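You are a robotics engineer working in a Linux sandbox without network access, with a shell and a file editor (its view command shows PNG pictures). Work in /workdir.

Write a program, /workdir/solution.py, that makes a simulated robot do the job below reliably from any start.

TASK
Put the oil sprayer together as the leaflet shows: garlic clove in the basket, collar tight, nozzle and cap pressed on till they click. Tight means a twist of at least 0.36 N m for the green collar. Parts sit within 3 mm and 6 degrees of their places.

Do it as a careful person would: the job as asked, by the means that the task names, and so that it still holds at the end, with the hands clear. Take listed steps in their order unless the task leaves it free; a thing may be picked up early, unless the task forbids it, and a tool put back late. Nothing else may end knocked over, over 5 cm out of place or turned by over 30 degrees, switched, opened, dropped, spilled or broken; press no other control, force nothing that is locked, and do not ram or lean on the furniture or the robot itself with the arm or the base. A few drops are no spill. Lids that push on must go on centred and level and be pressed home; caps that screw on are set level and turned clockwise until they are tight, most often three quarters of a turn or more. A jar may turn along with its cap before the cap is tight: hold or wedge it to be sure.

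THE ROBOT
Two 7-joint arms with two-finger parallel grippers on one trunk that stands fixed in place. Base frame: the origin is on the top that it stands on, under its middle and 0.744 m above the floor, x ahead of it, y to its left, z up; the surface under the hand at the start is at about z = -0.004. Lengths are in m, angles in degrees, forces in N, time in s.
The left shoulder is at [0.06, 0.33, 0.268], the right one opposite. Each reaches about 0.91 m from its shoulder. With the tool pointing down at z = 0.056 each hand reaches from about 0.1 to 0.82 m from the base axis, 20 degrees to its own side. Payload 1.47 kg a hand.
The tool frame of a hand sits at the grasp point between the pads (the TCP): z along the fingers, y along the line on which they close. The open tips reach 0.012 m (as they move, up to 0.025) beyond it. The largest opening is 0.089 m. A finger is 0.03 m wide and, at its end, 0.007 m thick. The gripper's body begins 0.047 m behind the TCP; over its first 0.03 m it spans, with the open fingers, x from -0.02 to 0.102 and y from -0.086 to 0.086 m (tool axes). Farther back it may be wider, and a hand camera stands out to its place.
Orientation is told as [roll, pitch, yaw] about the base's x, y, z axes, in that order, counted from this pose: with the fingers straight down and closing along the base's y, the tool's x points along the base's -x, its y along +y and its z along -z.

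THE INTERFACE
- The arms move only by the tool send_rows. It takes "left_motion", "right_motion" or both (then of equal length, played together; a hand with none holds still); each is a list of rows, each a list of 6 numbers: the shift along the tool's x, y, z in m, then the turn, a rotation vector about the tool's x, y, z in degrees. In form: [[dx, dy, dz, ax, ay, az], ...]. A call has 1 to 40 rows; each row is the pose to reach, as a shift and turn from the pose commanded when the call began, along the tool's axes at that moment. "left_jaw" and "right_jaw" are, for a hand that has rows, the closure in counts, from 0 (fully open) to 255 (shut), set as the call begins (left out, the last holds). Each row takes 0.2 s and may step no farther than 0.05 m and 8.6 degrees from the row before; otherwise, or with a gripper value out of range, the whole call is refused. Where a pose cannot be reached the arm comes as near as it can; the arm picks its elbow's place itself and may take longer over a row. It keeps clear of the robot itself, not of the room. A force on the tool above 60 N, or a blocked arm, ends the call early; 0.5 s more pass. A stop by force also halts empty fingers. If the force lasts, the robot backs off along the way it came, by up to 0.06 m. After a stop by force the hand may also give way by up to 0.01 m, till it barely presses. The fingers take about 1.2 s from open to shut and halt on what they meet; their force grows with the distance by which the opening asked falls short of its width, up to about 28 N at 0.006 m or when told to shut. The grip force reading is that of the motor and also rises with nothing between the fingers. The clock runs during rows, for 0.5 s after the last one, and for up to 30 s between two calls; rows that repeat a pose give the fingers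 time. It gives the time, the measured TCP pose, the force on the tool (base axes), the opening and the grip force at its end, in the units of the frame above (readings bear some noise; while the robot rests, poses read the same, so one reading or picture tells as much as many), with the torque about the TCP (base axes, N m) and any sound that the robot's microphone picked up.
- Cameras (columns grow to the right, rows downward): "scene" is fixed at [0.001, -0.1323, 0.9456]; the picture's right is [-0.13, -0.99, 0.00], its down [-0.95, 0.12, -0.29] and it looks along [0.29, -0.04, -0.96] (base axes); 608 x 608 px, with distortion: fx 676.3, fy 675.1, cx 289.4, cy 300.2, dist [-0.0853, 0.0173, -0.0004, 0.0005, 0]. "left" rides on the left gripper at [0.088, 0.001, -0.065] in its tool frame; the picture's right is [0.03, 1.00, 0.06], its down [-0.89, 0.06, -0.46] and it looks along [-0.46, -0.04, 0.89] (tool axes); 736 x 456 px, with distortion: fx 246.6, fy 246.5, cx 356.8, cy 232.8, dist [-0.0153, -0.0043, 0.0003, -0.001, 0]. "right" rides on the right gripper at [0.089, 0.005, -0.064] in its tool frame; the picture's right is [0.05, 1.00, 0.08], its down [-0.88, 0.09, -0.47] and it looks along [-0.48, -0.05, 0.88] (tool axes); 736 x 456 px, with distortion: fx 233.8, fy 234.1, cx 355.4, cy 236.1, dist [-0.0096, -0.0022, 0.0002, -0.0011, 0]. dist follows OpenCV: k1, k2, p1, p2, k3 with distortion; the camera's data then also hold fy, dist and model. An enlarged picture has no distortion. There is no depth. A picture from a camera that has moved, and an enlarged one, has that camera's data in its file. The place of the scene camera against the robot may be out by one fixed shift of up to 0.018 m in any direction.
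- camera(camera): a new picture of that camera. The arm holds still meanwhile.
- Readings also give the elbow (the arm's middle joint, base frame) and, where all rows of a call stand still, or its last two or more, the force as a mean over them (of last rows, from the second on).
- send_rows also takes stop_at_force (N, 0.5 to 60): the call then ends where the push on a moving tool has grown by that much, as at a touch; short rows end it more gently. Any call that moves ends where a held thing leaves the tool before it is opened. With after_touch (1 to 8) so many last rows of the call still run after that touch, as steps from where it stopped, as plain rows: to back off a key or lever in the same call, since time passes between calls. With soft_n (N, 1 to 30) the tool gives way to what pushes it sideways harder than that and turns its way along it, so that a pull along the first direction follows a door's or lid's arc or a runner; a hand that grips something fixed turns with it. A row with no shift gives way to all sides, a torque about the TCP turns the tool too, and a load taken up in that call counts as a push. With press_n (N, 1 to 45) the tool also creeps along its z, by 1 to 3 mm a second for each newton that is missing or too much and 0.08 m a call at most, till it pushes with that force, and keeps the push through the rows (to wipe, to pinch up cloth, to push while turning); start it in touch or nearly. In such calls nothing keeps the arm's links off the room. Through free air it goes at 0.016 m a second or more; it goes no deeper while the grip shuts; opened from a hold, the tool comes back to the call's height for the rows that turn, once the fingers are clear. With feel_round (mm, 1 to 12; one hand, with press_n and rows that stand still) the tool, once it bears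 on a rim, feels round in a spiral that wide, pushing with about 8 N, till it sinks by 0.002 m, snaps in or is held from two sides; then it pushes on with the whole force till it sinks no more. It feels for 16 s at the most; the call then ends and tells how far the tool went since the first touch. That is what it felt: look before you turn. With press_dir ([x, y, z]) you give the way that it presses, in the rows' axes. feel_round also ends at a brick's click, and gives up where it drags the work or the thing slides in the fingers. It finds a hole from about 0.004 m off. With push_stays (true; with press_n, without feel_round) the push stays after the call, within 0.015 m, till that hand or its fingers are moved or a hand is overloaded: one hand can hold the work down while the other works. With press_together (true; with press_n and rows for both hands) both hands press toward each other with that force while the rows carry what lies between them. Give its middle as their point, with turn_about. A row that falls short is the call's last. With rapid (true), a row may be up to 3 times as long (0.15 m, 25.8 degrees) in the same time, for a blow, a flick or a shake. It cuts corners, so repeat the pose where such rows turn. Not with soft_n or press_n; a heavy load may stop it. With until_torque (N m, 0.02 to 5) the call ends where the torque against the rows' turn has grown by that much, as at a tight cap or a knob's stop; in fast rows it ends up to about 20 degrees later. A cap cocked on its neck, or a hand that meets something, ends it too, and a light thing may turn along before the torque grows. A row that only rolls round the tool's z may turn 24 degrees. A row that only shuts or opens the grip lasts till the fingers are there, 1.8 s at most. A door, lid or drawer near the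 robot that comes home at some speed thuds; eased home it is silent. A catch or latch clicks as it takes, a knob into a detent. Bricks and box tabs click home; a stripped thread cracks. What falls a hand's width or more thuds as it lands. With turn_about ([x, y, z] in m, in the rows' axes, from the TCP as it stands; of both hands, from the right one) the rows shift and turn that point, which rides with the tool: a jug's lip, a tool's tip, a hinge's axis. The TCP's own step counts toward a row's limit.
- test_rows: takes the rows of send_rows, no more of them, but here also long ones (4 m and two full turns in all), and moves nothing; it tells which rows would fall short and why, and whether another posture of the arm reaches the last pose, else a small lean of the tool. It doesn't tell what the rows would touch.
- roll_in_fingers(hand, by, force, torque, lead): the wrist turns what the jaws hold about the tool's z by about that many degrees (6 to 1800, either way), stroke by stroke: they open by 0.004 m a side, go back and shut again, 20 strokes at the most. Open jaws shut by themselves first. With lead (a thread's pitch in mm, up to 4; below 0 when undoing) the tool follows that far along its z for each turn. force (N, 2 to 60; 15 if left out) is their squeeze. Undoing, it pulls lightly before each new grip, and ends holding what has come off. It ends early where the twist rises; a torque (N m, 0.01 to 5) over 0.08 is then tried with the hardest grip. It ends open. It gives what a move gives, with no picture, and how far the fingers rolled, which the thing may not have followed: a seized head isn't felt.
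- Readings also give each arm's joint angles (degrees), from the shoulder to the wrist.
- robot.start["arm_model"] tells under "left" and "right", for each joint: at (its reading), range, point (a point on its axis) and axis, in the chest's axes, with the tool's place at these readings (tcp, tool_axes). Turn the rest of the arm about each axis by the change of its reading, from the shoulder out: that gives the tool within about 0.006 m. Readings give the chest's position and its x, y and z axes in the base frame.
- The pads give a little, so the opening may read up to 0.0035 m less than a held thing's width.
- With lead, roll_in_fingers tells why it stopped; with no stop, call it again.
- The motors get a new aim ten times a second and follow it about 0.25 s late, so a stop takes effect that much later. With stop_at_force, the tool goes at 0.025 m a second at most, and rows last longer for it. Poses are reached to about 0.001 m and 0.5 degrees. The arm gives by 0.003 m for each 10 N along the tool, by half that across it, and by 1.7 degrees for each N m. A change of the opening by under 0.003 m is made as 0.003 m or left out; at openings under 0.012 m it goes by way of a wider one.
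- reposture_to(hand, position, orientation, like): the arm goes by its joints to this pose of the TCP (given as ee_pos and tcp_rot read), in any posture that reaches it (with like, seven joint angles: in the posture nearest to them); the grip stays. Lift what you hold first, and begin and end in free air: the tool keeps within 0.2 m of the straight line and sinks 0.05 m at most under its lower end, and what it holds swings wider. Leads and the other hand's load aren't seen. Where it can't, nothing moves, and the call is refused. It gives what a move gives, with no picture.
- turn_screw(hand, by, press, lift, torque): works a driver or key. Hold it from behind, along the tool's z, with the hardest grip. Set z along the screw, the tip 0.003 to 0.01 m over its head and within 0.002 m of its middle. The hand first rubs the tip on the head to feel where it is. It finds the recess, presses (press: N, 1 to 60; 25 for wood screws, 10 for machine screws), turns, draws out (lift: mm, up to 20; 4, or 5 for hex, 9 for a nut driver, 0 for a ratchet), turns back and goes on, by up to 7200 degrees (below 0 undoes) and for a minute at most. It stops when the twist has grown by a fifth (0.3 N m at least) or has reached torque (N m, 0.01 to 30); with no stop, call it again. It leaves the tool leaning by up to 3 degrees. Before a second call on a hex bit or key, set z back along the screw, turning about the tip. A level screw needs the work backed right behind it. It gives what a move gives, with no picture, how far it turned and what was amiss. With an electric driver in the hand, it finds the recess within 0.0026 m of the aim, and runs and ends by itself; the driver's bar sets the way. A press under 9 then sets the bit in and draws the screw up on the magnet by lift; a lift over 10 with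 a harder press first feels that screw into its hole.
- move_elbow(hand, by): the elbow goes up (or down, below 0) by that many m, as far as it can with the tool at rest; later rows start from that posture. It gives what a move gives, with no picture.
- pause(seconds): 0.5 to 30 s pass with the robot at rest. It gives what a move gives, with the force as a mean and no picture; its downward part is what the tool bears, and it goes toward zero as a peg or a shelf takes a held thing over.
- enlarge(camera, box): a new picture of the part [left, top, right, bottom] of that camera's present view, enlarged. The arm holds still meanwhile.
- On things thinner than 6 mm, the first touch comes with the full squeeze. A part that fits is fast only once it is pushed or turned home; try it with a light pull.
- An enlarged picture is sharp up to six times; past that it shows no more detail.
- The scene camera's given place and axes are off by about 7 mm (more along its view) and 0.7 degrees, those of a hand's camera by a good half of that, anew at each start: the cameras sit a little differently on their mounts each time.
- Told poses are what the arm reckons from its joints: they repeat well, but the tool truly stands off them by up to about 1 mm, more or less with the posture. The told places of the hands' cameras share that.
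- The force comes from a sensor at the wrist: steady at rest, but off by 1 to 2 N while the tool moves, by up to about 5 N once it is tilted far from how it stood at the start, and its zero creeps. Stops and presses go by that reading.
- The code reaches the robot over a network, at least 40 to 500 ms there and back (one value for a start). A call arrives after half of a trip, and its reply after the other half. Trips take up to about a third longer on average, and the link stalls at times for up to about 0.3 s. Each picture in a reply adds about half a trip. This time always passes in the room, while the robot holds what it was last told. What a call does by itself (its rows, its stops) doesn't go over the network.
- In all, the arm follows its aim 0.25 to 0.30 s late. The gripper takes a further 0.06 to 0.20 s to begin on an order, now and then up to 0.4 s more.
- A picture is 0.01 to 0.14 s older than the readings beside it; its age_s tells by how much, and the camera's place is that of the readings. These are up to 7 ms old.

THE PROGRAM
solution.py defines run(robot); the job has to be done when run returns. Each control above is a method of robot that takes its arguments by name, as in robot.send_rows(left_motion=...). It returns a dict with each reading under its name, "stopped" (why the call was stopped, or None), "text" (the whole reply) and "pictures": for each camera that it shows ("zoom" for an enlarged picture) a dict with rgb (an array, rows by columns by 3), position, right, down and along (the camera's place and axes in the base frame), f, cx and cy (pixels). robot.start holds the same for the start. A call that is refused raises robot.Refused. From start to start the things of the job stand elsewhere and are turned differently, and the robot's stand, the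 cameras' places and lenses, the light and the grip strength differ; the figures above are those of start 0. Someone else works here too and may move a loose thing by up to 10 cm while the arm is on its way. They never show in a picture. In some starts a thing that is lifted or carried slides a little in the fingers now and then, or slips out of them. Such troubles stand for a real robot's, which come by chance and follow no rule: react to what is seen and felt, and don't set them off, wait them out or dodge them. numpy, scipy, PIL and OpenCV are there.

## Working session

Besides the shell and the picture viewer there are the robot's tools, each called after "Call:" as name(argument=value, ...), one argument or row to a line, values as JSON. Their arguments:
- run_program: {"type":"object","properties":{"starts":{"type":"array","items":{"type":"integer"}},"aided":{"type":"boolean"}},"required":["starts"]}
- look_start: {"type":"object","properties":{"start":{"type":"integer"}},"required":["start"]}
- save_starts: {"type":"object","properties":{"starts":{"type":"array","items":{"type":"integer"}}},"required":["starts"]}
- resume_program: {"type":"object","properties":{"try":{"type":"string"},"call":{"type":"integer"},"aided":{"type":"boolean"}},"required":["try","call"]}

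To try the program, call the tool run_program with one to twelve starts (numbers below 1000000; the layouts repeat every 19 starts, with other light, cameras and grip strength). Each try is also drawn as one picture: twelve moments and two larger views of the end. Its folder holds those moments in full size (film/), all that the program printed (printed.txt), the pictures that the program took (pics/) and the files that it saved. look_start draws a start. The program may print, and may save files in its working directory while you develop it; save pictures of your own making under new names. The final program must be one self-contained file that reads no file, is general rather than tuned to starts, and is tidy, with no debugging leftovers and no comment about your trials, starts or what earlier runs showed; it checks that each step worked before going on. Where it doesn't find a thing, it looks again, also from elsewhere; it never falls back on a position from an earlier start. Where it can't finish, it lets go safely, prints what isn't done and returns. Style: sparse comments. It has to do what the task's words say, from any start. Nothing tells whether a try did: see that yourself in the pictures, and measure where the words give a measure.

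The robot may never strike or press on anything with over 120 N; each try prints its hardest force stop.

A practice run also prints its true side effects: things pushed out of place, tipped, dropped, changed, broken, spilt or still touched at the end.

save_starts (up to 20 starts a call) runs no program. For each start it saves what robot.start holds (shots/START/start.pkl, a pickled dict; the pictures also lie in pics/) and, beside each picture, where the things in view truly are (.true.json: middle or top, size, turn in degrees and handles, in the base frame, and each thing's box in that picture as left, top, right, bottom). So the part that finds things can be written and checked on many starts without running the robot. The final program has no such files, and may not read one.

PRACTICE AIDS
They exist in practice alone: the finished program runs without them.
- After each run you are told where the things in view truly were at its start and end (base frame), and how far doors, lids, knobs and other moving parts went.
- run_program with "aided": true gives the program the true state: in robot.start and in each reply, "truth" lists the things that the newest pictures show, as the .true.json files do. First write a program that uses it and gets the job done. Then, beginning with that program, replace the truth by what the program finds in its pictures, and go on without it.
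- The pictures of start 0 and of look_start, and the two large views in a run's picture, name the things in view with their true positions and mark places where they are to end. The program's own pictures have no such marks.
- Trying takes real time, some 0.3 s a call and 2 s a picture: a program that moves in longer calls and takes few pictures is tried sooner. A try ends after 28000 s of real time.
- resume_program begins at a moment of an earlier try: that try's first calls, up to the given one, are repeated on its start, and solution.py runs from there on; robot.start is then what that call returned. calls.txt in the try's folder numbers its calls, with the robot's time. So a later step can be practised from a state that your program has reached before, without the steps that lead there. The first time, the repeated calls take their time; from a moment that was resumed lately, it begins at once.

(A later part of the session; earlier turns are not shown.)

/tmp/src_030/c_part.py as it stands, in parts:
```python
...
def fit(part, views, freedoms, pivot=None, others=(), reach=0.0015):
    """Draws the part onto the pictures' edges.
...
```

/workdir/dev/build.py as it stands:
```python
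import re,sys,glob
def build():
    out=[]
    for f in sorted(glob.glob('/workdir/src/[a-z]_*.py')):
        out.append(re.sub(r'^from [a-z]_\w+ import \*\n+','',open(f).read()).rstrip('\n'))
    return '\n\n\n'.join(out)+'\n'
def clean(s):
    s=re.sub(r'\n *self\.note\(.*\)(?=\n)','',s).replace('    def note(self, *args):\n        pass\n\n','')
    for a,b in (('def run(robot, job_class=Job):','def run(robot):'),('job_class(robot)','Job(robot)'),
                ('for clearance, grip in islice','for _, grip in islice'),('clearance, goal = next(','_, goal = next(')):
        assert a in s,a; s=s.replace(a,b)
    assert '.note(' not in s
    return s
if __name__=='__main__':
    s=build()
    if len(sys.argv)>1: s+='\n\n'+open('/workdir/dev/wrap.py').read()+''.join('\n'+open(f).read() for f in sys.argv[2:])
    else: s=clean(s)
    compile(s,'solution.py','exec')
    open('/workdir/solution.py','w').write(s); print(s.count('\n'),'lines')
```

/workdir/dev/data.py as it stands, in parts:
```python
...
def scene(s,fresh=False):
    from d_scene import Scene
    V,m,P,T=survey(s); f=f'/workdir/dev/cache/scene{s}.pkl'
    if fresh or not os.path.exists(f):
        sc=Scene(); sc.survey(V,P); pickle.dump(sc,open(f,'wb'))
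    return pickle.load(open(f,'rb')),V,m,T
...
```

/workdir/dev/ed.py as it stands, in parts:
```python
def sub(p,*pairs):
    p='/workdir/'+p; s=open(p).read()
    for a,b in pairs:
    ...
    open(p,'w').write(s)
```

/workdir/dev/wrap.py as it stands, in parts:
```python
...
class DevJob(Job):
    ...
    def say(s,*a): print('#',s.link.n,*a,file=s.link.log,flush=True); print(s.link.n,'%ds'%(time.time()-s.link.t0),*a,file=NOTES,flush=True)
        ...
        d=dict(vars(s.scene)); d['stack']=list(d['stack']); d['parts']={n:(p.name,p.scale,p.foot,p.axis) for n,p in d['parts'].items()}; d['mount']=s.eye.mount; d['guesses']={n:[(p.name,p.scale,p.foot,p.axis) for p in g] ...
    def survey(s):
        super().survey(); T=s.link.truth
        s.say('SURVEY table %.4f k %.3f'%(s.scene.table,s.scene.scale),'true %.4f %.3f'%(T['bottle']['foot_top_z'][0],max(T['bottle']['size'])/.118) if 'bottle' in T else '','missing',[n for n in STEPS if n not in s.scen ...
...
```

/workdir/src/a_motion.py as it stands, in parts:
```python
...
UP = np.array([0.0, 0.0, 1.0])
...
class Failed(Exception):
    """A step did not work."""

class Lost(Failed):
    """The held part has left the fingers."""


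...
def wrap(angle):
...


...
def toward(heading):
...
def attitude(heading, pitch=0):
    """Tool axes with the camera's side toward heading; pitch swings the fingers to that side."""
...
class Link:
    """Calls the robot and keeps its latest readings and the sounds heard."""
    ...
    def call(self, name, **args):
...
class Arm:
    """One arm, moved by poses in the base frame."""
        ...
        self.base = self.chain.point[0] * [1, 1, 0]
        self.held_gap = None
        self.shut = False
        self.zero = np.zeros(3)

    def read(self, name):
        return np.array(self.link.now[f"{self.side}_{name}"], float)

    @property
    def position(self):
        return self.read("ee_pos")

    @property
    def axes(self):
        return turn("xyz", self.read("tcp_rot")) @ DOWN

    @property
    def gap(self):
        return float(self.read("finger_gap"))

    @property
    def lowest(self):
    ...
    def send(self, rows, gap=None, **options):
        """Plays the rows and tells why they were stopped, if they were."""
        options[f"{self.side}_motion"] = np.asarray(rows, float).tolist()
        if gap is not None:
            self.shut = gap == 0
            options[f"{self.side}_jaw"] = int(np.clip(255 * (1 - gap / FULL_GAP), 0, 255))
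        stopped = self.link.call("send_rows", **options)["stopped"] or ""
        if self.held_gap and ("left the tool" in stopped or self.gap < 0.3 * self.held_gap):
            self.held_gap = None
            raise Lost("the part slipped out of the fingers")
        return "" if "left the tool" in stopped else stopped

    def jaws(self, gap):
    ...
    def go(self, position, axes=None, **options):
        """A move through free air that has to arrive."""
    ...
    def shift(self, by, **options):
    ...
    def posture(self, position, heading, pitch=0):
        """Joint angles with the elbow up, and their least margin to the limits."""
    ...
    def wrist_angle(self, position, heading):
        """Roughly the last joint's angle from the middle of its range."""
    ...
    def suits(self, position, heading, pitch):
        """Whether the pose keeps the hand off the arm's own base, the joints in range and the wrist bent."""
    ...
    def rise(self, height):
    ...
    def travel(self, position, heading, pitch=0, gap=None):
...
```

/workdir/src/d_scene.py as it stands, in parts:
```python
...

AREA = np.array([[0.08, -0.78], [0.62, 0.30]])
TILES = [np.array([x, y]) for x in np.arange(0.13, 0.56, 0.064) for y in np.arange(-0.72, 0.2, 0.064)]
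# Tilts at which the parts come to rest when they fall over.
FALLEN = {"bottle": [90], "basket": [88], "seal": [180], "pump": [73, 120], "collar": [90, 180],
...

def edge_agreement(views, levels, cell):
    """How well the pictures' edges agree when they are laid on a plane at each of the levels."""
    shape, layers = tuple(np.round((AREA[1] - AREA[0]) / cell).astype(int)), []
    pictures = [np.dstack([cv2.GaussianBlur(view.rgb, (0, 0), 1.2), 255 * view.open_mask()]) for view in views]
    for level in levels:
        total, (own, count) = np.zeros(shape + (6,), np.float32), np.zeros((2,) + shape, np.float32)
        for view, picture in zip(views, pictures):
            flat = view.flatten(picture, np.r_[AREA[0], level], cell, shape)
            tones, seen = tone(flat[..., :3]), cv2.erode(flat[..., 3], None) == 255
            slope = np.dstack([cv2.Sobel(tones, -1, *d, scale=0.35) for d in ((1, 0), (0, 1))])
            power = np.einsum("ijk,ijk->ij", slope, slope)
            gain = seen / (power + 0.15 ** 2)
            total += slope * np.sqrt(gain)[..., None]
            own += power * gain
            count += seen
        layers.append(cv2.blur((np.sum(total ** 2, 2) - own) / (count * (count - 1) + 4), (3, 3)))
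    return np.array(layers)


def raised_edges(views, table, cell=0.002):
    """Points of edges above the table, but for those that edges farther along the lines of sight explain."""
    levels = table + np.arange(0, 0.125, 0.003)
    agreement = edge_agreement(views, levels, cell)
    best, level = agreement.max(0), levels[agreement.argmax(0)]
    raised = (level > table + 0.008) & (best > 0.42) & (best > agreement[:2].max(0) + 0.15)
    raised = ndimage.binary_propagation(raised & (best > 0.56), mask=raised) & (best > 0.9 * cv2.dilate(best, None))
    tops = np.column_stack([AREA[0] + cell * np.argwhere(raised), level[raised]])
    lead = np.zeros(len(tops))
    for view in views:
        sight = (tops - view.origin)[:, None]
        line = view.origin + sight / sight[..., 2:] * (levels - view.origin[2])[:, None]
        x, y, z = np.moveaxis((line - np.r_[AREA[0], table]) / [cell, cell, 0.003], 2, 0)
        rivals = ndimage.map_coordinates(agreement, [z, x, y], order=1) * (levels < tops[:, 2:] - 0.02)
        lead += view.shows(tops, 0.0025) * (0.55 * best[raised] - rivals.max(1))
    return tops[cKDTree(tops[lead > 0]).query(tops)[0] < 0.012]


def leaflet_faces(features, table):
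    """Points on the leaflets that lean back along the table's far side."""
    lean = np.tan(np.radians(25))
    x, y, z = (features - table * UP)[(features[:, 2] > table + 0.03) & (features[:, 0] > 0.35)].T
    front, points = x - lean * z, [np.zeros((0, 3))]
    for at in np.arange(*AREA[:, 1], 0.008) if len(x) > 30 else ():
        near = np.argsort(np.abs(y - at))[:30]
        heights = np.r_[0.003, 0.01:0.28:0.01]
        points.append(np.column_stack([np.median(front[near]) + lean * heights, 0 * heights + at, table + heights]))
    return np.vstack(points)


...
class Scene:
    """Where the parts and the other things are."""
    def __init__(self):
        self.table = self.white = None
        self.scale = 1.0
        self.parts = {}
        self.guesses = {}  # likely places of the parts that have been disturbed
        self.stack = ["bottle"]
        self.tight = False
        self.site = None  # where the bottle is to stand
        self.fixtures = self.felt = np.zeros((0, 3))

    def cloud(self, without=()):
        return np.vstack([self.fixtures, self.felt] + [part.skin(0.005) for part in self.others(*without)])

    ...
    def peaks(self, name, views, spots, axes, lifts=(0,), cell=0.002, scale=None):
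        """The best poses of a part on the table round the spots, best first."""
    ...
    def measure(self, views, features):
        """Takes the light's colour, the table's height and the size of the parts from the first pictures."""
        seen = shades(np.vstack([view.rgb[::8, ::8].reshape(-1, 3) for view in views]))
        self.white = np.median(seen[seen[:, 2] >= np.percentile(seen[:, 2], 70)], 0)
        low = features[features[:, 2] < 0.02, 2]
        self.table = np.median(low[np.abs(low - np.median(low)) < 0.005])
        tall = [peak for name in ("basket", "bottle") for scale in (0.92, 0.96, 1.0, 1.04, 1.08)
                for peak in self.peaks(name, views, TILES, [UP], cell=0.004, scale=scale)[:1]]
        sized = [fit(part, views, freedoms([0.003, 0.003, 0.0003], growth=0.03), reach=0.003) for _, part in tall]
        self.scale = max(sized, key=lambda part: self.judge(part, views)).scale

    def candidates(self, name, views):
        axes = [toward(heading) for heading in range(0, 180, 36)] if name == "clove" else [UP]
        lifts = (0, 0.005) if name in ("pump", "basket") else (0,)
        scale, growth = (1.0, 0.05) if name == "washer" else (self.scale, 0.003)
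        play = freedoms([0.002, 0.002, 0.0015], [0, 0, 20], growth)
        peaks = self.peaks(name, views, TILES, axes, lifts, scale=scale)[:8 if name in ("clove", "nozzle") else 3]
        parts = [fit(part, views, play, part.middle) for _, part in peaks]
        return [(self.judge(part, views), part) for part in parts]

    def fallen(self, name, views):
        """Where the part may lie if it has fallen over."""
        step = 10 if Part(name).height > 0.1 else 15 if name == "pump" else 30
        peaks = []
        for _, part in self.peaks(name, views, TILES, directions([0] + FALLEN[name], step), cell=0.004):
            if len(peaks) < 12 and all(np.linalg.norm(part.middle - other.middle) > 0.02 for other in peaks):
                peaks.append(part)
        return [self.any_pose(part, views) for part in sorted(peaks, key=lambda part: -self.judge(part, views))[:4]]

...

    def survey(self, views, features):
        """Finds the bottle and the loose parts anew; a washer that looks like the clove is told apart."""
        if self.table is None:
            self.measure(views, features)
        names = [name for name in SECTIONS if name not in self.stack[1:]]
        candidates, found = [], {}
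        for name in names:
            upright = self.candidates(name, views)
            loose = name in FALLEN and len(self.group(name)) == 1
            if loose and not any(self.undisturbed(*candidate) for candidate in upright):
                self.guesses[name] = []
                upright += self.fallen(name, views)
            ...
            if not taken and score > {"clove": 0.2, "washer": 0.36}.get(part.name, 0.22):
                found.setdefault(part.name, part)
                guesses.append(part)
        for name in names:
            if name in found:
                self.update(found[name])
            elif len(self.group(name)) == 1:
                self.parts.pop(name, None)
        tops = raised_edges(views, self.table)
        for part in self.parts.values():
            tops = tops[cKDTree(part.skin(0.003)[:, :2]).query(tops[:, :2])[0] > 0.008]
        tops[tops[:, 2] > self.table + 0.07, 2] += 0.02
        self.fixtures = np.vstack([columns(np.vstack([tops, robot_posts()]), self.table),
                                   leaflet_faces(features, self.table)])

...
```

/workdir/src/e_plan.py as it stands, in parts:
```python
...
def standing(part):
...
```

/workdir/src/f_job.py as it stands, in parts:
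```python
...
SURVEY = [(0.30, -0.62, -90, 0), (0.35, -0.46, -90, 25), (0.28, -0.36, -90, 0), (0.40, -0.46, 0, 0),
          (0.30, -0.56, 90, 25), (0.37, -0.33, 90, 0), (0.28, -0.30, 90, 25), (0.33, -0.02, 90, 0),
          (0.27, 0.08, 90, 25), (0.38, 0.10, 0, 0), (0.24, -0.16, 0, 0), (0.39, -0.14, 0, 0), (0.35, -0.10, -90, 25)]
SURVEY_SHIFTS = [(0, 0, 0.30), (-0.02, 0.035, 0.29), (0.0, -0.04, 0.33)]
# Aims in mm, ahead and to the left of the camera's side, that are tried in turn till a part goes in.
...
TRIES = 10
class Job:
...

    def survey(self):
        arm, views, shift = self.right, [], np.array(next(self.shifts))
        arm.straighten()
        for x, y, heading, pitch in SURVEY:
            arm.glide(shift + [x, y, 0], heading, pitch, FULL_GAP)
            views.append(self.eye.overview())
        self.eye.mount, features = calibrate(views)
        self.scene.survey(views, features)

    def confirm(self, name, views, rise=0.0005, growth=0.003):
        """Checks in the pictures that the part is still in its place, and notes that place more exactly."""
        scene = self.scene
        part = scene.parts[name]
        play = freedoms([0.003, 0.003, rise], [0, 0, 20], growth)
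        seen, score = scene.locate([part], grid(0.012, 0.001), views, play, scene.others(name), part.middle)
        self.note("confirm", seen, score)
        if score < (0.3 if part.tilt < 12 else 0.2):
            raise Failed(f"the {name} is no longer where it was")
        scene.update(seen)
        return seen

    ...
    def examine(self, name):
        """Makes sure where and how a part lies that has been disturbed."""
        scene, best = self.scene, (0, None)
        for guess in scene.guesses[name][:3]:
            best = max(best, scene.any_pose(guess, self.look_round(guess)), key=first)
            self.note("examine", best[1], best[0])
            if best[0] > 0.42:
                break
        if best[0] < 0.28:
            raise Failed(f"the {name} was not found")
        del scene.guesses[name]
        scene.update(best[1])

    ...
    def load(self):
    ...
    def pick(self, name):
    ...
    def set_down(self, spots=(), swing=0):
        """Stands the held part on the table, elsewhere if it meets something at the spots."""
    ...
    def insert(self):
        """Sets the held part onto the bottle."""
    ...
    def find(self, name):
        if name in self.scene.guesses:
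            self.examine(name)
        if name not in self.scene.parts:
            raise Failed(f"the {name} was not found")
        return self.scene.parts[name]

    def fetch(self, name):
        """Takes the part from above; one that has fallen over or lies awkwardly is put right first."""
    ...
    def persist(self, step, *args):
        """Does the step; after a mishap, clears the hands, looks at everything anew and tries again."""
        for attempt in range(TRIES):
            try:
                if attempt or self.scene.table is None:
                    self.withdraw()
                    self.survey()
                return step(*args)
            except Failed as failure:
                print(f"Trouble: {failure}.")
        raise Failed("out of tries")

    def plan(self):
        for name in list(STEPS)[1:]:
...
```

View /tmp/m.png

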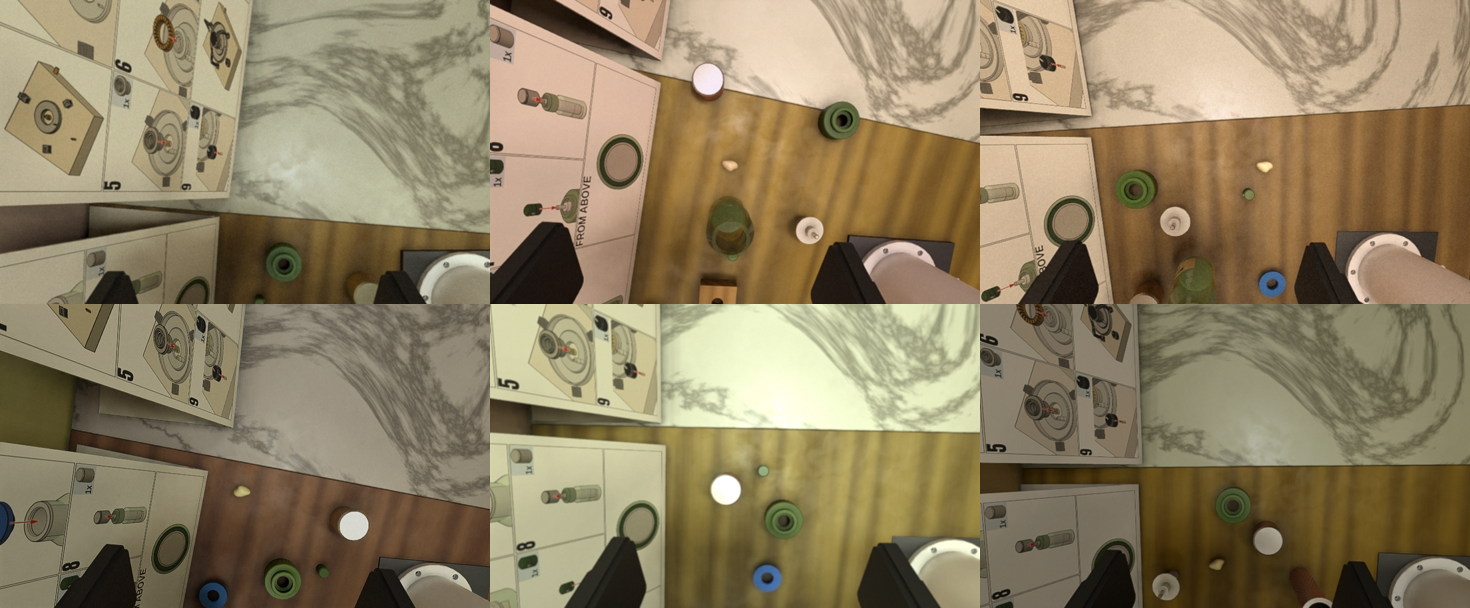

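```bash
cd /workdir && cat dev/ed.py && python - <<'E'
import sys; sys.path.insert(0,'dev')
from ed import sub
sub('src/a_motion.py',
 ('''class Lost(Failed):
    """The held part has left the fingers."""
''','''class Missing(Failed):
    """A part was not found."""
'''),
 ('raise Lost("the part','raise Failed("the part'))
sub('src/d_scene.py',
 ('''AREA = np.array([[0.08, -0.78], [0.62, 0.30]])
TILES = [np.array([x, y]) for x in np.arange(0.13, 0.56, 0.064) for y in np.arange(-0.72, 0.2, 0.064)]
''','''# Corners of the area that is searched, and of a wider one for a part that has rolled away.
AREA = np.array([[0.08, -0.78], [0.62, 0.30]])
WIDE_AREA = np.array([[-0.24, -1.036], [0.62, 0.40]])
'''),
 ('def edge_agreement(views, levels, cell):','def edge_agreement(views, area, levels, cell):'),
 ('(AREA[1] - AREA[0]) / cell','(area[1] - area[0]) / cell'),
 ('np.r_[AREA[0], level]','np.r_[area[0], level]'),
 ('def raised_edges(views, table, cell=0.002):','def raised_edges(views, area, table, cell=0.002):'),
 ('edge_agreement(views, levels, cell)\n','edge_agreement(views, area, levels, cell)\n'),
 ('[AREA[0] + cell *','[area[0] + cell *'),
 ('np.r_[AREA[0], table]','np.r_[area[0], table]'),
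 ('def leaflet_faces(features, table):','def leaflet_faces(features, area, table):'),
 ('np.arange(*AREA[:, 1], 0.008)','np.arange(*area[:, 1], 0.008)'),
 ('''        self.scale = 1.0
        self.parts''','''        self.scale = 1.0
        self.area = AREA
        self.parts'''),
 ('''    def cloud(self, without=()):''','''    @property
    def tiles(self):
        (x0, y0), (x1, y1) = self.area
        return np.mgrid[x0 + 0.05:x1 - 0.06:0.064, y0 + 0.06:y1 - 0.1:0.064].reshape(2, -1).T

    def cloud(self, without=()):'''),
 ('views, TILES, [UP]','views, self.tiles, [UP]'),
 ('''        peaks = self.peaks(name, views, TILES, axes, lifts, scale=scale)[:8 if name in ("clove", "nozzle") else 3]
        parts = [fit(part, views, play, part.middle) for _, part in peaks]''',
  '''        peaks = self.peaks(name, views, self.tiles, axes, lifts, scale=scale)
        parts = [fit(part, views, play, part.middle) for _, part in peaks[:8 if name in ("clove", "nozzle") else 3]]'''),
 ('views, TILES, directions','views, self.tiles, directions'),
 ('raised_edges(views, self.table)','raised_edges(views, self.area, self.table)'),
 ('leaflet_faces(features, self.table)','leaflet_faces(features, self.area, self.table)'))
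sub('src/f_job.py',
 ('SURVEY_SHIFTS = [','''SIDE_SURVEY = [(0.24, -0.76, -90, 25), (0.12, -0.80, 0, 0), (-0.04, -0.78, -120, 0), (-0.08, -0.60, 180, 15),
               (0.0, -0.58, -30, -10), (0.08, -0.64, -90, 0), (0.20, -0.62, 180, 25)]
SURVEY_SHIFTS = ['''),
 ('for x, y, heading, pitch in SURVEY:','for x, y, heading, pitch in SURVEY if self.scene.area is AREA else SIDE_SURVEY + SURVEY:'),
 ('''        if best[0] < 0.28:
            raise Failed(''','''        if best[0] < 0.28:
            raise Missing('''),
 ('''        if name not in self.scene.parts:
            raise Failed(''','''        if name not in self.scene.parts:
            raise Missing('''),
 ('''        for attempt in range(TRIES):
''','''        self.scene.area = AREA
        for attempt in range(TRIES):
'''),
 ('''                print(f"Trouble: {failure}.")
''','''                print(f"Trouble: {failure}.")
                if isinstance(failure, Missing):
                    self.scene.area = WIDE_AREA
'''))
E
grep -n "AREA\|TILES" src/*.py; cat dev/x_drop.py; cat dev/sum.sh dev/nt.sh
```

```text
def sub(p,*pairs):
    p='/workdir/'+p; s=open(p).read()
    for a,b in pairs:
        if isinstance(a,tuple): a=s[s.index(a[0]):s.index(a[1],s.index(a[0])) if a[1] else None]
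        assert s.count(a)==1,(s.count(a),a); s=s.replace(a,b)
    open(p,'w').write(s)
src/d_scene.py:4:AREA = np.array([[0.08, -0.78], [0.62, 0.30]])
src/d_scene.py:5:WIDE_AREA = np.array([[-0.24, -1.036], [0.62, 0.40]])
src/d_scene.py:87:        self.area = AREA
src/f_job.py:36:        for x, y, heading, pitch in SURVEY if self.scene.area is AREA else SIDE_SURVEY + SURVEY:
src/f_job.py:481:        self.scene.area = AREA
src/f_job.py:491:                    self.scene.area = WIDE_AREA
# data collection: lets some parts fall, then pictures them
TRIES=3
class DevJob(DevJob):
    def plan(s):
        yield 'drops',s.drops
        for n in FALLEN: yield n,s.stand_up,n
    def stand_up(s,n):
        if not standing(s.find(n)): s.fetch(n); s.set_down()
    def result(s):
        s.link.call('camera',camera='scene'); s.say('END',*['%s t%s'%(n,s.link.truth[n]['tilt']) for n in FALLEN])
    def drops(s):
        rng=np.random.default_rng(int(abs(s.scene.table)*1e7)); arm=s.right
        names=[str(rng.choice(['bottle','basket','pump'],p=[.3,.3,.4]))]+[str(n) for n in rng.permutation(['seal','collar','nozzle','cap'])[:2]]
        for n in names[::-1]:
            s.link.watch=n
            try:
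                s.pick(n); arm.rise(arm.position[2]+(.04 if n in('bottle','basket') else .13))
                h,p=angles_of(arm.axes)
                arm.move(arm.position,attitude(h,p+(50 if n=='bottle' else 40 if n=='basket' else 10 if n=='pump' else rng.uniform(30,50))),stop_at_force=8)
                arm.jaws(arm.gap+.02); s.held=None; arm.rise(.26); arm.go(arm.position,attitude(h))
            except Failed as e: s.say('x',e); s.held=None; arm.jaws(.08); arm.rise(.3)
        s.survey()
#!/bin/bash
# sum.sh 030
for d in /workdir/runs/$1_*; do echo "== ${d##*start}: $(grep -E "TROUBLE|END|Error" $d/notes.txt | sed -E 's/ [0-9]+s TROUBLE the/:/; s/\[[^]]*\] t[0-9]+//g' | cut -c1-120 | tr '\n' '|')"; done
#!/bin/bash
# nt.sh run from to
awk -v a=${2:-0} -v b=${3:-9999} '$1+0>=a && $1+0<=b' /workdir/runs/$1/notes.txt | sed -E 's/ k[01]\.[0-9]+//g; s/ [0-9]+s / /' | cut -c1-${4:-170}
```

```bash
cd /workdir && python - <<'E'
import sys; sys.path.insert(0,'dev')
from ed import sub
sub('src/f_job.py',('if isinstance(failure, Missing):','if isinstance(failure, Missing) or attempt > 4:'))
E
cat > dev/x_wide.py <<'E'
# lays parts far to the side, forgets them, and has them found and brought back
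TRIES=5
class DevJob(DevJob):
    def plan(s):
        s.names=[]
        yield 'drops',s.drops
        for i in range(2): yield 'back',s.back,i
    def persist(s,step,*a):
        if step.__name__=='back': a=(s.names[a[0]],)
        super().persist(step,*a)
    def back(s,n): s.fetch(n); s.set_down()
    def result(s):
        s.link.call('camera',camera='scene'); s.say('END',*['%s t%s'%(n,s.link.truth[n]['tilt']) for n in s.names])
    def drops(s):
        rng=np.random.default_rng(int(abs(s.scene.table)*1e7)); arm=s.right
        s.names=[str(n) for n in rng.permutation(['seal','collar','nozzle','cap','clove','pump','cap'])[:2]]
        if s.names[0]==s.names[1]: s.names[1]='nozzle'
        for n,(lo,hi) in zip(s.names,((-120,-100),(-95,-75))):
            s.link.watch=n
            try:
                s.pick(n); az=rng.uniform(lo,hi); spot=arm.base+rng.uniform(.2,.6)*toward(az)
                arm.travel(spot+.25*UP,az); arm.go(spot+.13*UP,attitude(az,rng.uniform(10,45)),stop_at_force=8)
                arm.shift((s.scene.table+.004-s.load().lowest)*UP,stop_at_force=4)
                arm.jaws(arm.gap+.02); s.held=None; arm.rise(.26); arm.go(arm.position,attitude(az))
                s.link.call('camera',camera='right'); s.say('LAID',n,s.link.truth[n]['centre'],s.link.truth[n]['tilt'])
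            except Failed as e: s.say('x',e); s.held=None; arm.jaws(.08); arm.rise(.3)
        s.survey()
E
python - <<'E'
import sys,pickle; sys.path.insert(0,'/workdir/src')
from f_job import *
class R: start=pickle.load(open('/workdir/shots/0/start.pkl','rb'))
arm=Arm(Link(R),'right')
for sh in SURVEY_SHIFTS:
  for x,y,h,p in SIDE_SURVEY:
    P=np.array(sh)+[x,y,0]
    print(P,h,p,arm.suits(P,h,p),round(arm.wrist_angle(P,h)),arm.posture(P,h,p)[0].round())
s=Scene(); print(len(s.tiles)); s.area=WIDE_AREA; print(len(s.tiles), s.tiles.min(0), s.tiles.max(0))
E
```

```text
[ 0.24 -0.76  0.3 ] -90 25 True -23 [-63. -19.   0. 132. -16.  45.  36.]
[ 0.12 -0.8   0.3 ] 0 0 True 83 [-83.  -1.   0. 106.   0.  75. -83.]
[-0.04 -0.78  0.3 ] -120 0 True -17 [-103.   -4.    0.  109.    0.   74.   17.]
[-0.08 -0.6   0.3 ] 180 15 True -63 [-107.  -40.    0.  141.  -15.   74.   77.]
[ 0.   -0.58  0.3 ] -30 -10 True 73 [-95. -41.   0. 140.  -9.  86. -64.]
[ 0.08 -0.64  0.3 ] -90 0 True -4 [-86. -33.   0. 135.   0.  78.   4.]
[ 0.2  -0.62  0.3 ] 180 25 True -116 [-50. -19.   0. 124. -19.  91. 133.]
[ 0.22  -0.725  0.29 ] -90 25 True -22 [-64. -26.   0. 140. -15.  45.  35.]
[ 0.1   -0.765  0.29 ] 0 0 True 85 [-85.  -8.   0. 115.   0.  73. -85.]
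[-0.06  -0.745  0.29 ] -120 0 True -14 [-106.   -9.    0.  116.    0.   73.   14.]
[-0.1   -0.565  0.29 ] 180 15 True -56 [-113.  -46.    0.  147.  -14.   73.   70.]
[-0.02  -0.545  0.29 ] -30 -10 True 80 [-100.  -49.    0.  145.   -9.   87.  -70.]
[ 0.06  -0.605  0.29 ] -90 0 True 0 [-90. -41.   0. 142.   0.  79.  -0.]
[ 0.18  -0.585  0.29 ] 180 25 True -115 [-49. -27.   0. 132. -18.  91. 134.]
[ 0.24 -0.8   0.33] -90 25 True -21 [-65. -12.   0. 122. -14.  49.  32.]
[ 0.12 -0.84  0.33] 0 0 True 83 [-83.   7.   0.  92.   0.  81. -83.]
[-0.04 -0.82  0.33] -120 0 True -18 [-102.    4.    0.   95.    0.   81.   18.]
[-0.08 -0.64  0.33] 180 15 True -66 [-105.  -31.    0.  131.  -15.   77.   78.]
[ 0.   -0.62  0.33] -30 -10 True 72 [-94. -32.   0. 129.  -9.  87. -64.]
[ 0.08 -0.68  0.33] -90 0 True -3 [-87. -25.   0. 124.   0.  81.   3.]
[ 0.2  -0.66  0.33] 180 25 True -113 [-53. -13.   0. 114. -20.  94. 128.]
105
240 [-0.19  -0.976] [0.514 0.24 ]
```

```bash
cd /workdir && python dev/build.py dev dev/x_wide.py
```

```text
1830 lines
```

Call:
run_program(
  starts=[120,123,126,128],
  aided=true,
)

```text
start 120: the program ran to its end; ended at 401 s after 181 calls; force stops 0; side effects: none; picture: runs/042_start120/film.png
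truly, at the start (base frame, m): garlic oil bottle middle [0.206, -0.14, 0.05], turned 159.0 degrees; infuser basket middle [0.395, -0.058, 0.045], turned -47.0 degrees; peeled garlic clove middle [0.287, -0.217, -0.001], turned 54.0 degrees; blue seal middle [0.242, 0.0, -0.003], turned -109.0 degrees; white pump middle [0.229, -0.251, 0.027], turned -98.0 degrees; green collar middle [0.314, -0.381, 0.007], turned 97.0 degrees; green nozzle middle [0.35, -0.319, 0.0], turned -61.0 degrees; steel cap middle [0.2, -0.341, 0.011], turned 99.0 degrees; threaded spindle middle [0.39, 0.034, 0.043], turned 65.0 degrees; gas ring leaflet middle [0.46, -0.706, 0.13], turned -98.0 degrees; pump holder middle [0.324, -0.093, 0.003], turned -95.0 degrees; spindle holder middle [0.39, 0.034, 0.006], turned -115.0 degrees; oil sprayer leaflet middle [0.528, -0.237, 0.13], turned -95.0 degrees; black thumb nut middle [0.318, 0.073, 0.0], turned 79.0 degrees; bronze washer middle [0.248, 0.063, -0.006], turned -103.0 degrees; bronze press head middle [0.274, 0.144, 0.005], turned 81.0 degrees
truly, at the end (base frame, m): garlic oil bottle middle [0.206, -0.14, 0.05], turned 159.0 degrees; infuser basket middle [0.395, -0.058, 0.045], turned -47.0 degrees; peeled garlic clove middle [0.181, -0.54, -0.001], turned -144.0 degrees; blue seal middle [0.18, -0.66, -0.003], turned 115.0 degrees; white pump middle [0.229, -0.251, 0.027], turned -98.0 degrees; green collar middle [0.314, -0.381, 0.007], turned 97.0 degrees; green nozzle middle [0.35, -0.319, 0.0], turned -61.0 degrees; steel cap middle [0.2, -0.341, 0.011], turned 99.0 degrees; gas ring leaflet middle [0.46, -0.706, 0.13], turned -98.0 degrees; fettuccine die middle [0.294, 0.448, 0.0], turned -138.0 degrees; white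 piston middle [0.278, 0.515, 0.007], turned -87.0 degrees; pasta press stand middle [0.318, 0.279, 0.036], turned -95.0 degrees; oil sprayer leaflet middle [0.528, -0.237, 0.13], turned -95.0 degrees; pasta press leaflet middle [0.568, 0.211, 0.13], turned -95.0 degrees

start 123: the program ran to its end; ended at 655 s after 277 calls; force stops 0; side effects: none; picture: runs/042_start123/film.png
truly, at the start (base frame, m): garlic oil bottle middle [0.328, -0.412, 0.051], turned -98.0 degrees; infuser basket middle [0.423, -0.208, 0.045], turned 165.0 degrees; peeled garlic clove middle [0.332, -0.485, 0.0], turned -20.0 degrees; blue seal middle [0.255, -0.213, -0.002], turned -114.0 degrees; white pump middle [0.217, -0.407, 0.028], turned -154.0 degrees; green collar middle [0.185, -0.56, 0.009], turned -107.0 degrees; green nozzle middle [0.317, -0.354, 0.001], turned 35.0 degrees; steel cap middle [0.37, -0.591, 0.012], turned -92.0 degrees; pasta press leaflet middle [0.6, 0.062, 0.128], turned -96.0 degrees; threaded spindle middle [0.398, -0.102, 0.052], turned 97.0 degrees; red hand grip middle [0.42, 0.002, 0.001], turned -70.0 degrees; spindle holder middle [0.398, -0.102, 0.009], turned -83.0 degrees; bronze press head middle [0.332, 0.01, 0.008], turned 78.0 degrees; pasta press stand middle [0.393, 0.15, 0.033], turned -95.0 degrees; black thumb nut middle [0.328, -0.094, 0.002], turned 41.0 degrees; bronze washer middle [0.274, -0.083, -0.004], turned -117.0 degrees
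truly, at the end (base frame, m): garlic oil bottle middle [0.328, -0.412, 0.051], turned -98.0 degrees; infuser basket middle [0.423, -0.208, 0.045], turned 165.0 degrees; peeled garlic clove middle [0.262, -0.639, 0.0], turned 44.0 degrees; blue seal middle [0.255, -0.213, -0.002], turned -114.0 degrees; white pump middle [0.217, -0.407, 0.028], turned -154.0 degrees; green collar middle [0.185, -0.56, 0.009], turned -107.0 degrees; green nozzle middle [0.317, -0.354, 0.001], turned 35.0 degrees; steel cap middle [0.34, -0.581, 0.012], turned 23.0 degrees; oil sprayer leaflet middle [0.554, -0.385, 0.128], turned -96.0 degrees; white piston middle [0.31, 0.363, 0.009], turned -98.0 degrees; fettuccine die middle [0.266, 0.273, 0.001], turned -129.0 degrees; pump holder middle [0.334, -0.248, 0.004], turned -89.0 degrees; gas ring leaflet middle [0.511, -0.84, 0.128], turned -96.0 degrees; pasta press stand middle [0.393, 0.15, 0.033], turned -95.0 degrees

start 126: the program ran to its end; ended at 639 s after 268 calls; force stops 0; side effects: spray nozzle on the floor; picture: runs/042_start126/film.png
truly, at the start (base frame, m): garlic oil bottle middle [0.365, -0.325, 0.06], turned 61.0 degrees; infuser basket middle [0.253, -0.125, 0.054], turned -166.0 degrees; peeled garlic clove middle [0.265, -0.494, 0.006], turned -15.0 degrees; blue seal middle [0.245, -0.31, 0.004], turned -122.0 degrees; white pump middle [0.392, -0.418, 0.036], turned -84.0 degrees; green collar middle [0.45, -0.458, 0.015], turned -97.0 degrees; green nozzle middle [0.288, -0.452, 0.007], turned 94.0 degrees; steel cap middle [0.437, -0.291, 0.019], turned 123.0 degrees; threaded spindle middle [0.407, -0.04, 0.051], turned 111.0 degrees; black thumb nut middle [0.311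, -0.076, 0.007], turned 100.0 degrees; bronze press head middle [0.286, 0.034, 0.012], turned 85.0 degrees; spindle holder middle [0.407, -0.04, 0.013], turned -69.0 degrees; bronze washer middle [0.308, -0.026, 0.001], turned -139.0 degrees; red hand grip middle [0.376, 0.044, 0.005], turned -99.0 degrees; oil sprayer leaflet middle [0.592, -0.309, 0.132], turned -85.0 degrees; pump holder middle [0.362, -0.19, 0.01], turned -71.0 degrees
truly, at the end (base frame, m): garlic oil bottle middle [0.365, -0.325, 0.06], turned 61.0 degrees; infuser basket middle [0.253, -0.125, 0.054], turned -166.0 degrees; peeled garlic clove middle [0.265, -0.494, 0.006], turned -15.0 degrees; blue seal middle [0.029, -0.79, 0.004], turned 111.0 degrees; white pump middle [0.392, -0.418, 0.036], turned -84.0 degrees; green collar middle [0.45, -0.458, 0.015], turned -97.0 degrees; green nozzle middle [-0.712, -0.395, -0.733], turned -14.0 degrees; steel cap middle [0.437, -0.291, 0.019], turned 123.0 degrees; white piston middle [0.227, 0.397, 0.013], turned -79.0 degrees; fettuccine die middle [0.263, 0.287, 0.007], turned -39.0 degrees; oil sprayer leaflet middle [0.592, -0.309, 0.132], turned -85.0 degrees; pasta press stand middle [0.333, 0.168, 0.041], turned -63.0 degrees; gas ring leaflet middle [0.637, -0.757, 0.132], turned -83.0 degrees; pump holder middle [0.362, -0.19, 0.01], turned -71.0 degrees

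start 128: the program ran to its end; ended at 402 s after 190 calls; force stops 0; side effects: none; picture: runs/042_start128/film.png
truly, at the start (base frame, m): garlic oil bottle middle [0.245, -0.177, 0.057], turned -150.0 degrees; infuser basket middle [0.388, -0.252, 0.052], turned -16.0 degrees; peeled garlic clove middle [0.356, -0.473, 0.004], turned 178.0 degrees; blue seal middle [0.385, -0.315, 0.003], turned -56.0 degrees; white pump middle [0.234, -0.073, 0.033], turned -39.0 degrees; green collar middle [0.286, -0.352, 0.013], turned -94.0 degrees; green nozzle middle [0.226, -0.367, 0.006], turned -156.0 degrees; steel cap middle [0.202, -0.444, 0.017], turned -106.0 degrees; threaded spindle middle [0.373, 0.003, 0.052], turned 103.0 degrees; spindle holder middle [0.373, 0.003, 0.012], turned -77.0 degrees; oil sprayer leaflet middle [0.526, -0.3, 0.129], turned -96.0 degrees; pump holder middle [0.336, -0.144, 0.008], turned -97.0 degrees; black thumb nut middle [0.297, -0.017, 0.006], turned 108.0 degrees; pasta press leaflet middle [0.572, 0.142, 0.129], turned -95.0 degrees; gas ring leaflet middle [0.47, -0.773, 0.129], turned -91.0 degrees; red hand grip middle [0.413, 0.094, 0.004], turned -75.0 degrees
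truly, at the end (base frame, m): garlic oil bottle middle [0.245, -0.177, 0.057], turned -150.0 degrees; infuser basket middle [0.388, -0.252, 0.052], turned -16.0 degrees; peeled garlic clove middle [0.356, -0.473, 0.004], turned 178.0 degrees; blue seal middle [0.385, -0.315, 0.003], turned -56.0 degrees; white pump middle [0.18, -0.58, 0.033], turned -174.0 degrees; green collar middle [0.259, -0.661, 0.013], turned -73.0 degrees; green nozzle middle [0.226, -0.367, 0.006], turned -156.0 degrees; steel cap middle [0.202, -0.444, 0.017], turned -106.0 degrees; white piston middle [0.286, 0.449, 0.012], turned -150.0 degrees; gas ring leaflet middle [0.47, -0.773, 0.129], turned -91.0 degrees; fettuccine die middle [0.319, 0.345, 0.005], turned -96.0 degrees; oil sprayer leaflet middle [0.526, -0.3, 0.129], turned -96.0 degrees; pasta press stand middle [0.326, 0.223, 0.039], turned -91.0 degrees
```

```bash
cd /workdir; for s in 120 123 126 128; do echo "== $s"; dev/nt.sh 042_start$s 0 9999 200 | grep -E "LAID|TROUBLE|SURVEY|examine|END|STEP| x " ; done
```

```text
== 120
30 SURVEY table -0.0079 k 0.989 true -0.0080 0.992 missing []
30 STEP drops
48 LAID seal [-0.049, -0.706, -0.003] 0
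65 LAID clove [0.044, -0.791, -0.001] 0
93 SURVEY table -0.0079 k 0.989 true -0.0080 0.992 missing ['clove', 'seal']
93 STEP back seal
93 TROUBLE the seal was not found
137 SURVEY table -0.0079 k 0.989 true -0.0080 0.992 missing [] clove tilt 90.0 (0) err[-3.5 2.0 2.3]
137 STEP back seal
146 examine seal tilt 0.3 (0) err[0.2 0.5 -0.1] 0.5985
161 STEP back clove
181 END seal t0 clove t0
== 123
30 SURVEY table -0.0048 k 0.961 true -0.0070 0.975 missing [] clove tilt 90.0 (0) err[0.1 0.2 3.1]
30 STEP drops
43 x the part slipped out of the fingers
56 x the part slipped out of the fingers
86 SURVEY table -0.0048 k 0.961 true -0.0070 0.975 missing [] clove tilt 90.0 (120) err[-768.0 447.2 4.5] cap tilt 89.1 (90) err[-0.1 -1.4 0.1]
86 STEP back clove
91 TROUBLE the clove is no longer where it was
120 SURVEY table -0.0048 k 0.961 true -0.0070 0.975 missing [] clove tilt 90.0 (120) err[-769.0 446.9 3.6] cap tilt 89.2 (90) err[0.0 -1.4 -0.1]
120 STEP back clove
130 TROUBLE the fingers met something beside the clove
159 SURVEY table -0.0048 k 0.961 true -0.0070 0.975 missing ['clove'] cap tilt 87.9 (90) err[0.3 -1.3 0.3]
159 STEP back clove
159 TROUBLE the clove was not found
202 SURVEY table -0.0048 k 0.961 true -0.0070 0.975 missing [] cap tilt 89.1 (90) err[0.1 -1.3 -0.1] clove tilt 90.0 (120) err[-5.2 4.6 2.8]
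202 STEP back clove
221 STEP back cap
230 examine cap tilt 89.7 (90) err[-0.3 1.1 -0.2] 0.518
256 examine cap tilt 0.2 (0) err[-0.3 0.7 0.2] 0.4498
277 END clove t120 cap t0
== 126
30 SURVEY table -0.0003 k 1.034 true -0.0010 1.042 missing []
30 STEP drops
46 LAID nozzle [-0.712, -0.395, -0.733] 90
64 LAID seal [0.029, -0.79, 0.004] 0
92 SURVEY table -0.0003 k 1.034 true -0.0010 1.042 missing ['seal', 'nozzle']
92 STEP back nozzle
92 TROUBLE the nozzle was not found
136 SURVEY table -0.0003 k 1.034 true -0.0010 1.042 missing ['nozzle']
136 STEP back nozzle
136 TROUBLE the nozzle was not found
179 SURVEY table -0.0003 k 1.034 true -0.0010 1.042 missing ['nozzle']
179 STEP back nozzle
179 TROUBLE the nozzle was not found
222 SURVEY table -0.0003 k 1.034 true -0.0010 1.042 missing ['nozzle']
222 STEP back nozzle
222 TROUBLE the nozzle was not found
266 SURVEY table -0.0003 k 1.034 true -0.0010 1.042 missing ['nozzle']
266 STEP back nozzle
266 TROUBLE the nozzle was not found
268 END nozzle t90 seal t0
== 128
31 SURVEY table -0.0026 k 1.019 true -0.0030 1.017 missing []
31 STEP drops
48 LAID pump [0.009, -0.571, 0.033] 0
64 LAID collar [0.098, -0.67, 0.013] 0
92 SURVEY table -0.0026 k 1.019 true -0.0030 1.017 missing ['pump']
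92 STEP back pump
92 TROUBLE the pump was not found
136 SURVEY table -0.0026 k 1.019 true -0.0030 1.017 missing []
136 STEP back pump
142 examine pump tilt 0.1 (0) err[0.0 -0.4 0.7] 0.4615
160 STEP back collar
169 examine collar tilt 0.1 (0) err[-0.6 -0.1 0.2] 0.5039
190 END pump t0 collar t0
```

```bash
cd /workdir && dev/nt.sh 042_start123 86 230 200; grep -h "confirm clove" runs/0[34]*/notes.txt | python3 -c "
import sys,re,numpy as np
g,b=[],[]
for l in sys.stdin:
    m=re.search(r'err\[(.*)\] (\S+)',l)
    if not m: continue
    e=np.array(m[1].split(),float); (g if np.linalg.norm(e[:2])<9 else b).append(float(m[2]))
print(len(g),np.sort(g)[:30].round(2),np.median(g)); print(np.sort(b).round(2))
"; sed -n 36,48p runs/042_start126/log.txt | cut -c1-170
```

```text
86 SURVEY table -0.0048 k 0.961 true -0.0070 0.975 missing [] clove tilt 90.0 (120) err[-768.0 447.2 4.5] cap tilt 89.1 (90) err[-0.1 -1.4 0.1]
86 STEP back clove
88 grip -0.0157 [333.7 -219.9 23.9] h16 p0 g28 s0 D
89 confirm clove tilt 90.0 (120) err[650.1 605.9 4.5] 0.2536
91 confirm clove tilt 90.0 (120) err[507.4 736.7 4.5] 0.1854
91 TROUBLE the clove is no longer where it was
120 SURVEY table -0.0048 k 0.961 true -0.0070 0.975 missing [] clove tilt 90.0 (120) err[-769.0 446.9 3.6] cap tilt 89.2 (90) err[0.0 -1.4 -0.1]
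120 STEP back clove
125 grip -0.0089 [329.8 -216.8 22.5] h89 p0 g35 s0
126 confirm clove tilt 90.0 (120) err[783.3 -435.6 3.6] 0.2198
128 confirm clove tilt 90.0 (120) err[690.9 -566.0 3.6] 0.315
130 TROUBLE the fingers met something beside the clove
159 SURVEY table -0.0048 k 0.961 true -0.0070 0.975 missing ['clove'] cap tilt 87.9 (90) err[0.3 -1.3 0.3]
159 STEP back clove
159 TROUBLE the clove was not found
202 SURVEY table -0.0048 k 0.961 true -0.0070 0.975 missing [] cap tilt 89.1 (90) err[0.1 -1.3 -0.1] clove tilt 90.0 (120) err[-5.2 4.6 2.8]
202 STEP back clove
205 grip 0.025 [-110.4 -981.8 22.1] h-79 p0 g28 s0 D
206 confirm clove tilt 90.0 (120) err[0.1 0.6 2.7] 0.3255
208 confirm clove tilt 90.0 (120) err[1.1 0.8 2.5] 0.297
210 carry 0.025 [260.2 -639.9 26.9] h-143 p0 g29 s0
221 STEP back cap
230 examine cap tilt 89.7 (90) err[-0.3 1.1 -0.2] 0.518
106 [0.3  0.3  0.31 0.32 0.33 0.37 0.37 0.37 0.37 0.38 0.38 0.38 0.38 0.38
 0.39 0.39 0.39 0.39 0.4  0.4  0.41 0.41 0.41 0.42 0.42 0.42 0.42 0.42
 0.42 0.43] 0.45905
[0.19 0.22 0.25 0.32]
33 (0.7) enla  nozzle 288 -452 7 y94.0 t0
# 33 confirm nozzle k1.031 tilt 0.0 (0) err[0.4 -0.4 1.1] 0.4442
34 (4.9) send 86.3 r [287.7 -452.6 62.1] [-0.2 0.1 100.0] F[-0.1 -0.1 0.1] T[0.00 -0.02 0.00] g28.8 q[-17 -23 -14 171 -10 32 59]   nozzle 288 -452 7 y94.0 t0
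35 (0.9) enla  nozzle 288 -452 7 y94.0 t0
# 35 confirm nozzle k1.028 tilt 0.0 (0) err[0.9 -0.5 1.1] 0.5825
36 (1.6) send 88.8 r [287.8 -453.0 29.0] [-0.2 0.1 100.0] F[0.0 0.0 0.2] T[0.01 0.00 0.00] g28.8 q[-16 -14 -15 172 -10 22 58]   nozzle 288 -452 7 y94.0 t0
37 (1.5) send 90.3 r [287.8 -453.0 29.0] [0.2 -0.2 100.0] F[0.1 0.1 0.3] T[-0.02 0.01 0.00] g16.5 q[-16 -13 -15 171 -9 22 58]   nozzle 288 -452 7 y94.0 t0
38 (4.1) send 93.7 r [287.2 -452.2 249.9] [0.2 -0.2 100.1] F[0.1 0.0 0.0] T[0.00 0.01 -0.01] g16.5 q[-16 -45 -10 150 -7 75 59]   nozzle 287 -452 228 y94.0 t0
39 (5.5) send 98.1 r [-43.5 -584.0 249.0] [-0.1 0.1 66.1] F[0.2 0.0 0.1] T[-0.01 0.04 -0.01] g16.5 q[-48 -64 -44 145 -38 90 42]   nozzle -43 -584 228 y60.0 t0
40 (1.9) send 99.6 r [-98.8 -606.8 250.0] [-0.2 0.0 60.2] F[0.1 0.1 0.0] T[-0.02 0.02 -0.01] g16.5 q[-48 -59 -51 138 -42 89 41]   nozzle -98 -607 229 y54.0 t0
41 (7.3) send 105.4 r [-98.0 -607.9 130.1] [0.2 13.6 60.2] F[0.1 0.1 0.1] T[-0.01 0.02 -0.01] g16.5 q[-57 -65 -65 161 -69 65 49]   nozzle -100 -612 109 y54.0 t14
42 (5.9) send 110.0 r [-98.2 -607.6 34.7] [0.2 13.6 60.3] F[0.1 0.0 0.1] T[-0.01 0.00 0.00] g16.5 q[-48 -58 -89 162 -92 52 59]   nozzle -100 -612 14 y54.0 t14
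43 (1.1) send 111.3 r [-98.2 -607.5 34.8] [0.2 13.6 60.3] F[0.1 0.0 0.1] T[0.00 0.01 0.00] g36.3 q[-48 -58 -89 162 -92 52 59]  {'heard': 'thud, thud'} nozzle -474 -442 -7
```

```bash
cd /workdir && python - <<'E'
import sys; sys.path.insert(0,'dev')
from ed import sub
sub('src/a_motion.py',('''class Missing(Failed):
    """A part was not found."""


''',''))
s=open('src/f_job.py').read().replace('raise Missing(','raise Failed('); open('src/f_job.py','w').write(s)
sub('src/f_job.py',
 ('''                if isinstance(failure, Missing) or attempt > 4:
                    self.scene.area = WIDE_AREA
''',''),
 ('        self.scene.area = AREA\n',''),
 ('''                    self.survey()
''','''                    self.survey(wide=attempt > 1)
'''),
 ('def survey(self):','def survey(self, wide):'),
 ('SURVEY if self.scene.area is AREA else SIDE_SURVEY + SURVEY','SIDE_SURVEY + SURVEY if wide else SURVEY'),
 ('self.scene.survey(views, features)','self.scene.survey(views, features, WIDE_AREA if wide else AREA)'),
 ('if score < (0.3 if part.tilt < 12 else 0.2):','if score < (0.26 if name == "clove" else 0.3 if standing(part) else 0.2):'))
sub('src/d_scene.py',
 ('def survey(self, views, features):','def survey(self, views, features, area):'),
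 ('''told apart."""
''','''told apart."""
        self.area = area
'''))
sub('dev/wrap.py',('def survey(s):\n        super().survey();','def survey(s,wide=False):\n        super().survey(wide);'))
E
cat > dev/x_w2.py <<'E'
class DevJob(DevJob):
    def plan(s): yield 'wide',s.wide
    def wide(s): s.survey(True)
    def result(s): s.say('END',s.link.heard)
E
grep -E "SURVEY" runs/042_start126/notes.txt | cut -c1-40; python dev/build.py dev dev/x_w2.py
```

```text
30 117s SURVEY table -0.0003 k 1.034 tru
92 350s SURVEY table -0.0003 k 1.034 tru
136 594s SURVEY table -0.0003 k 1.034 tr
179 793s SURVEY table -0.0003 k 1.034 tr
222 964s SURVEY table -0.0003 k 1.034 tr
266 1148s SURVEY table -0.0003 k 1.034 t
1801 lines
```

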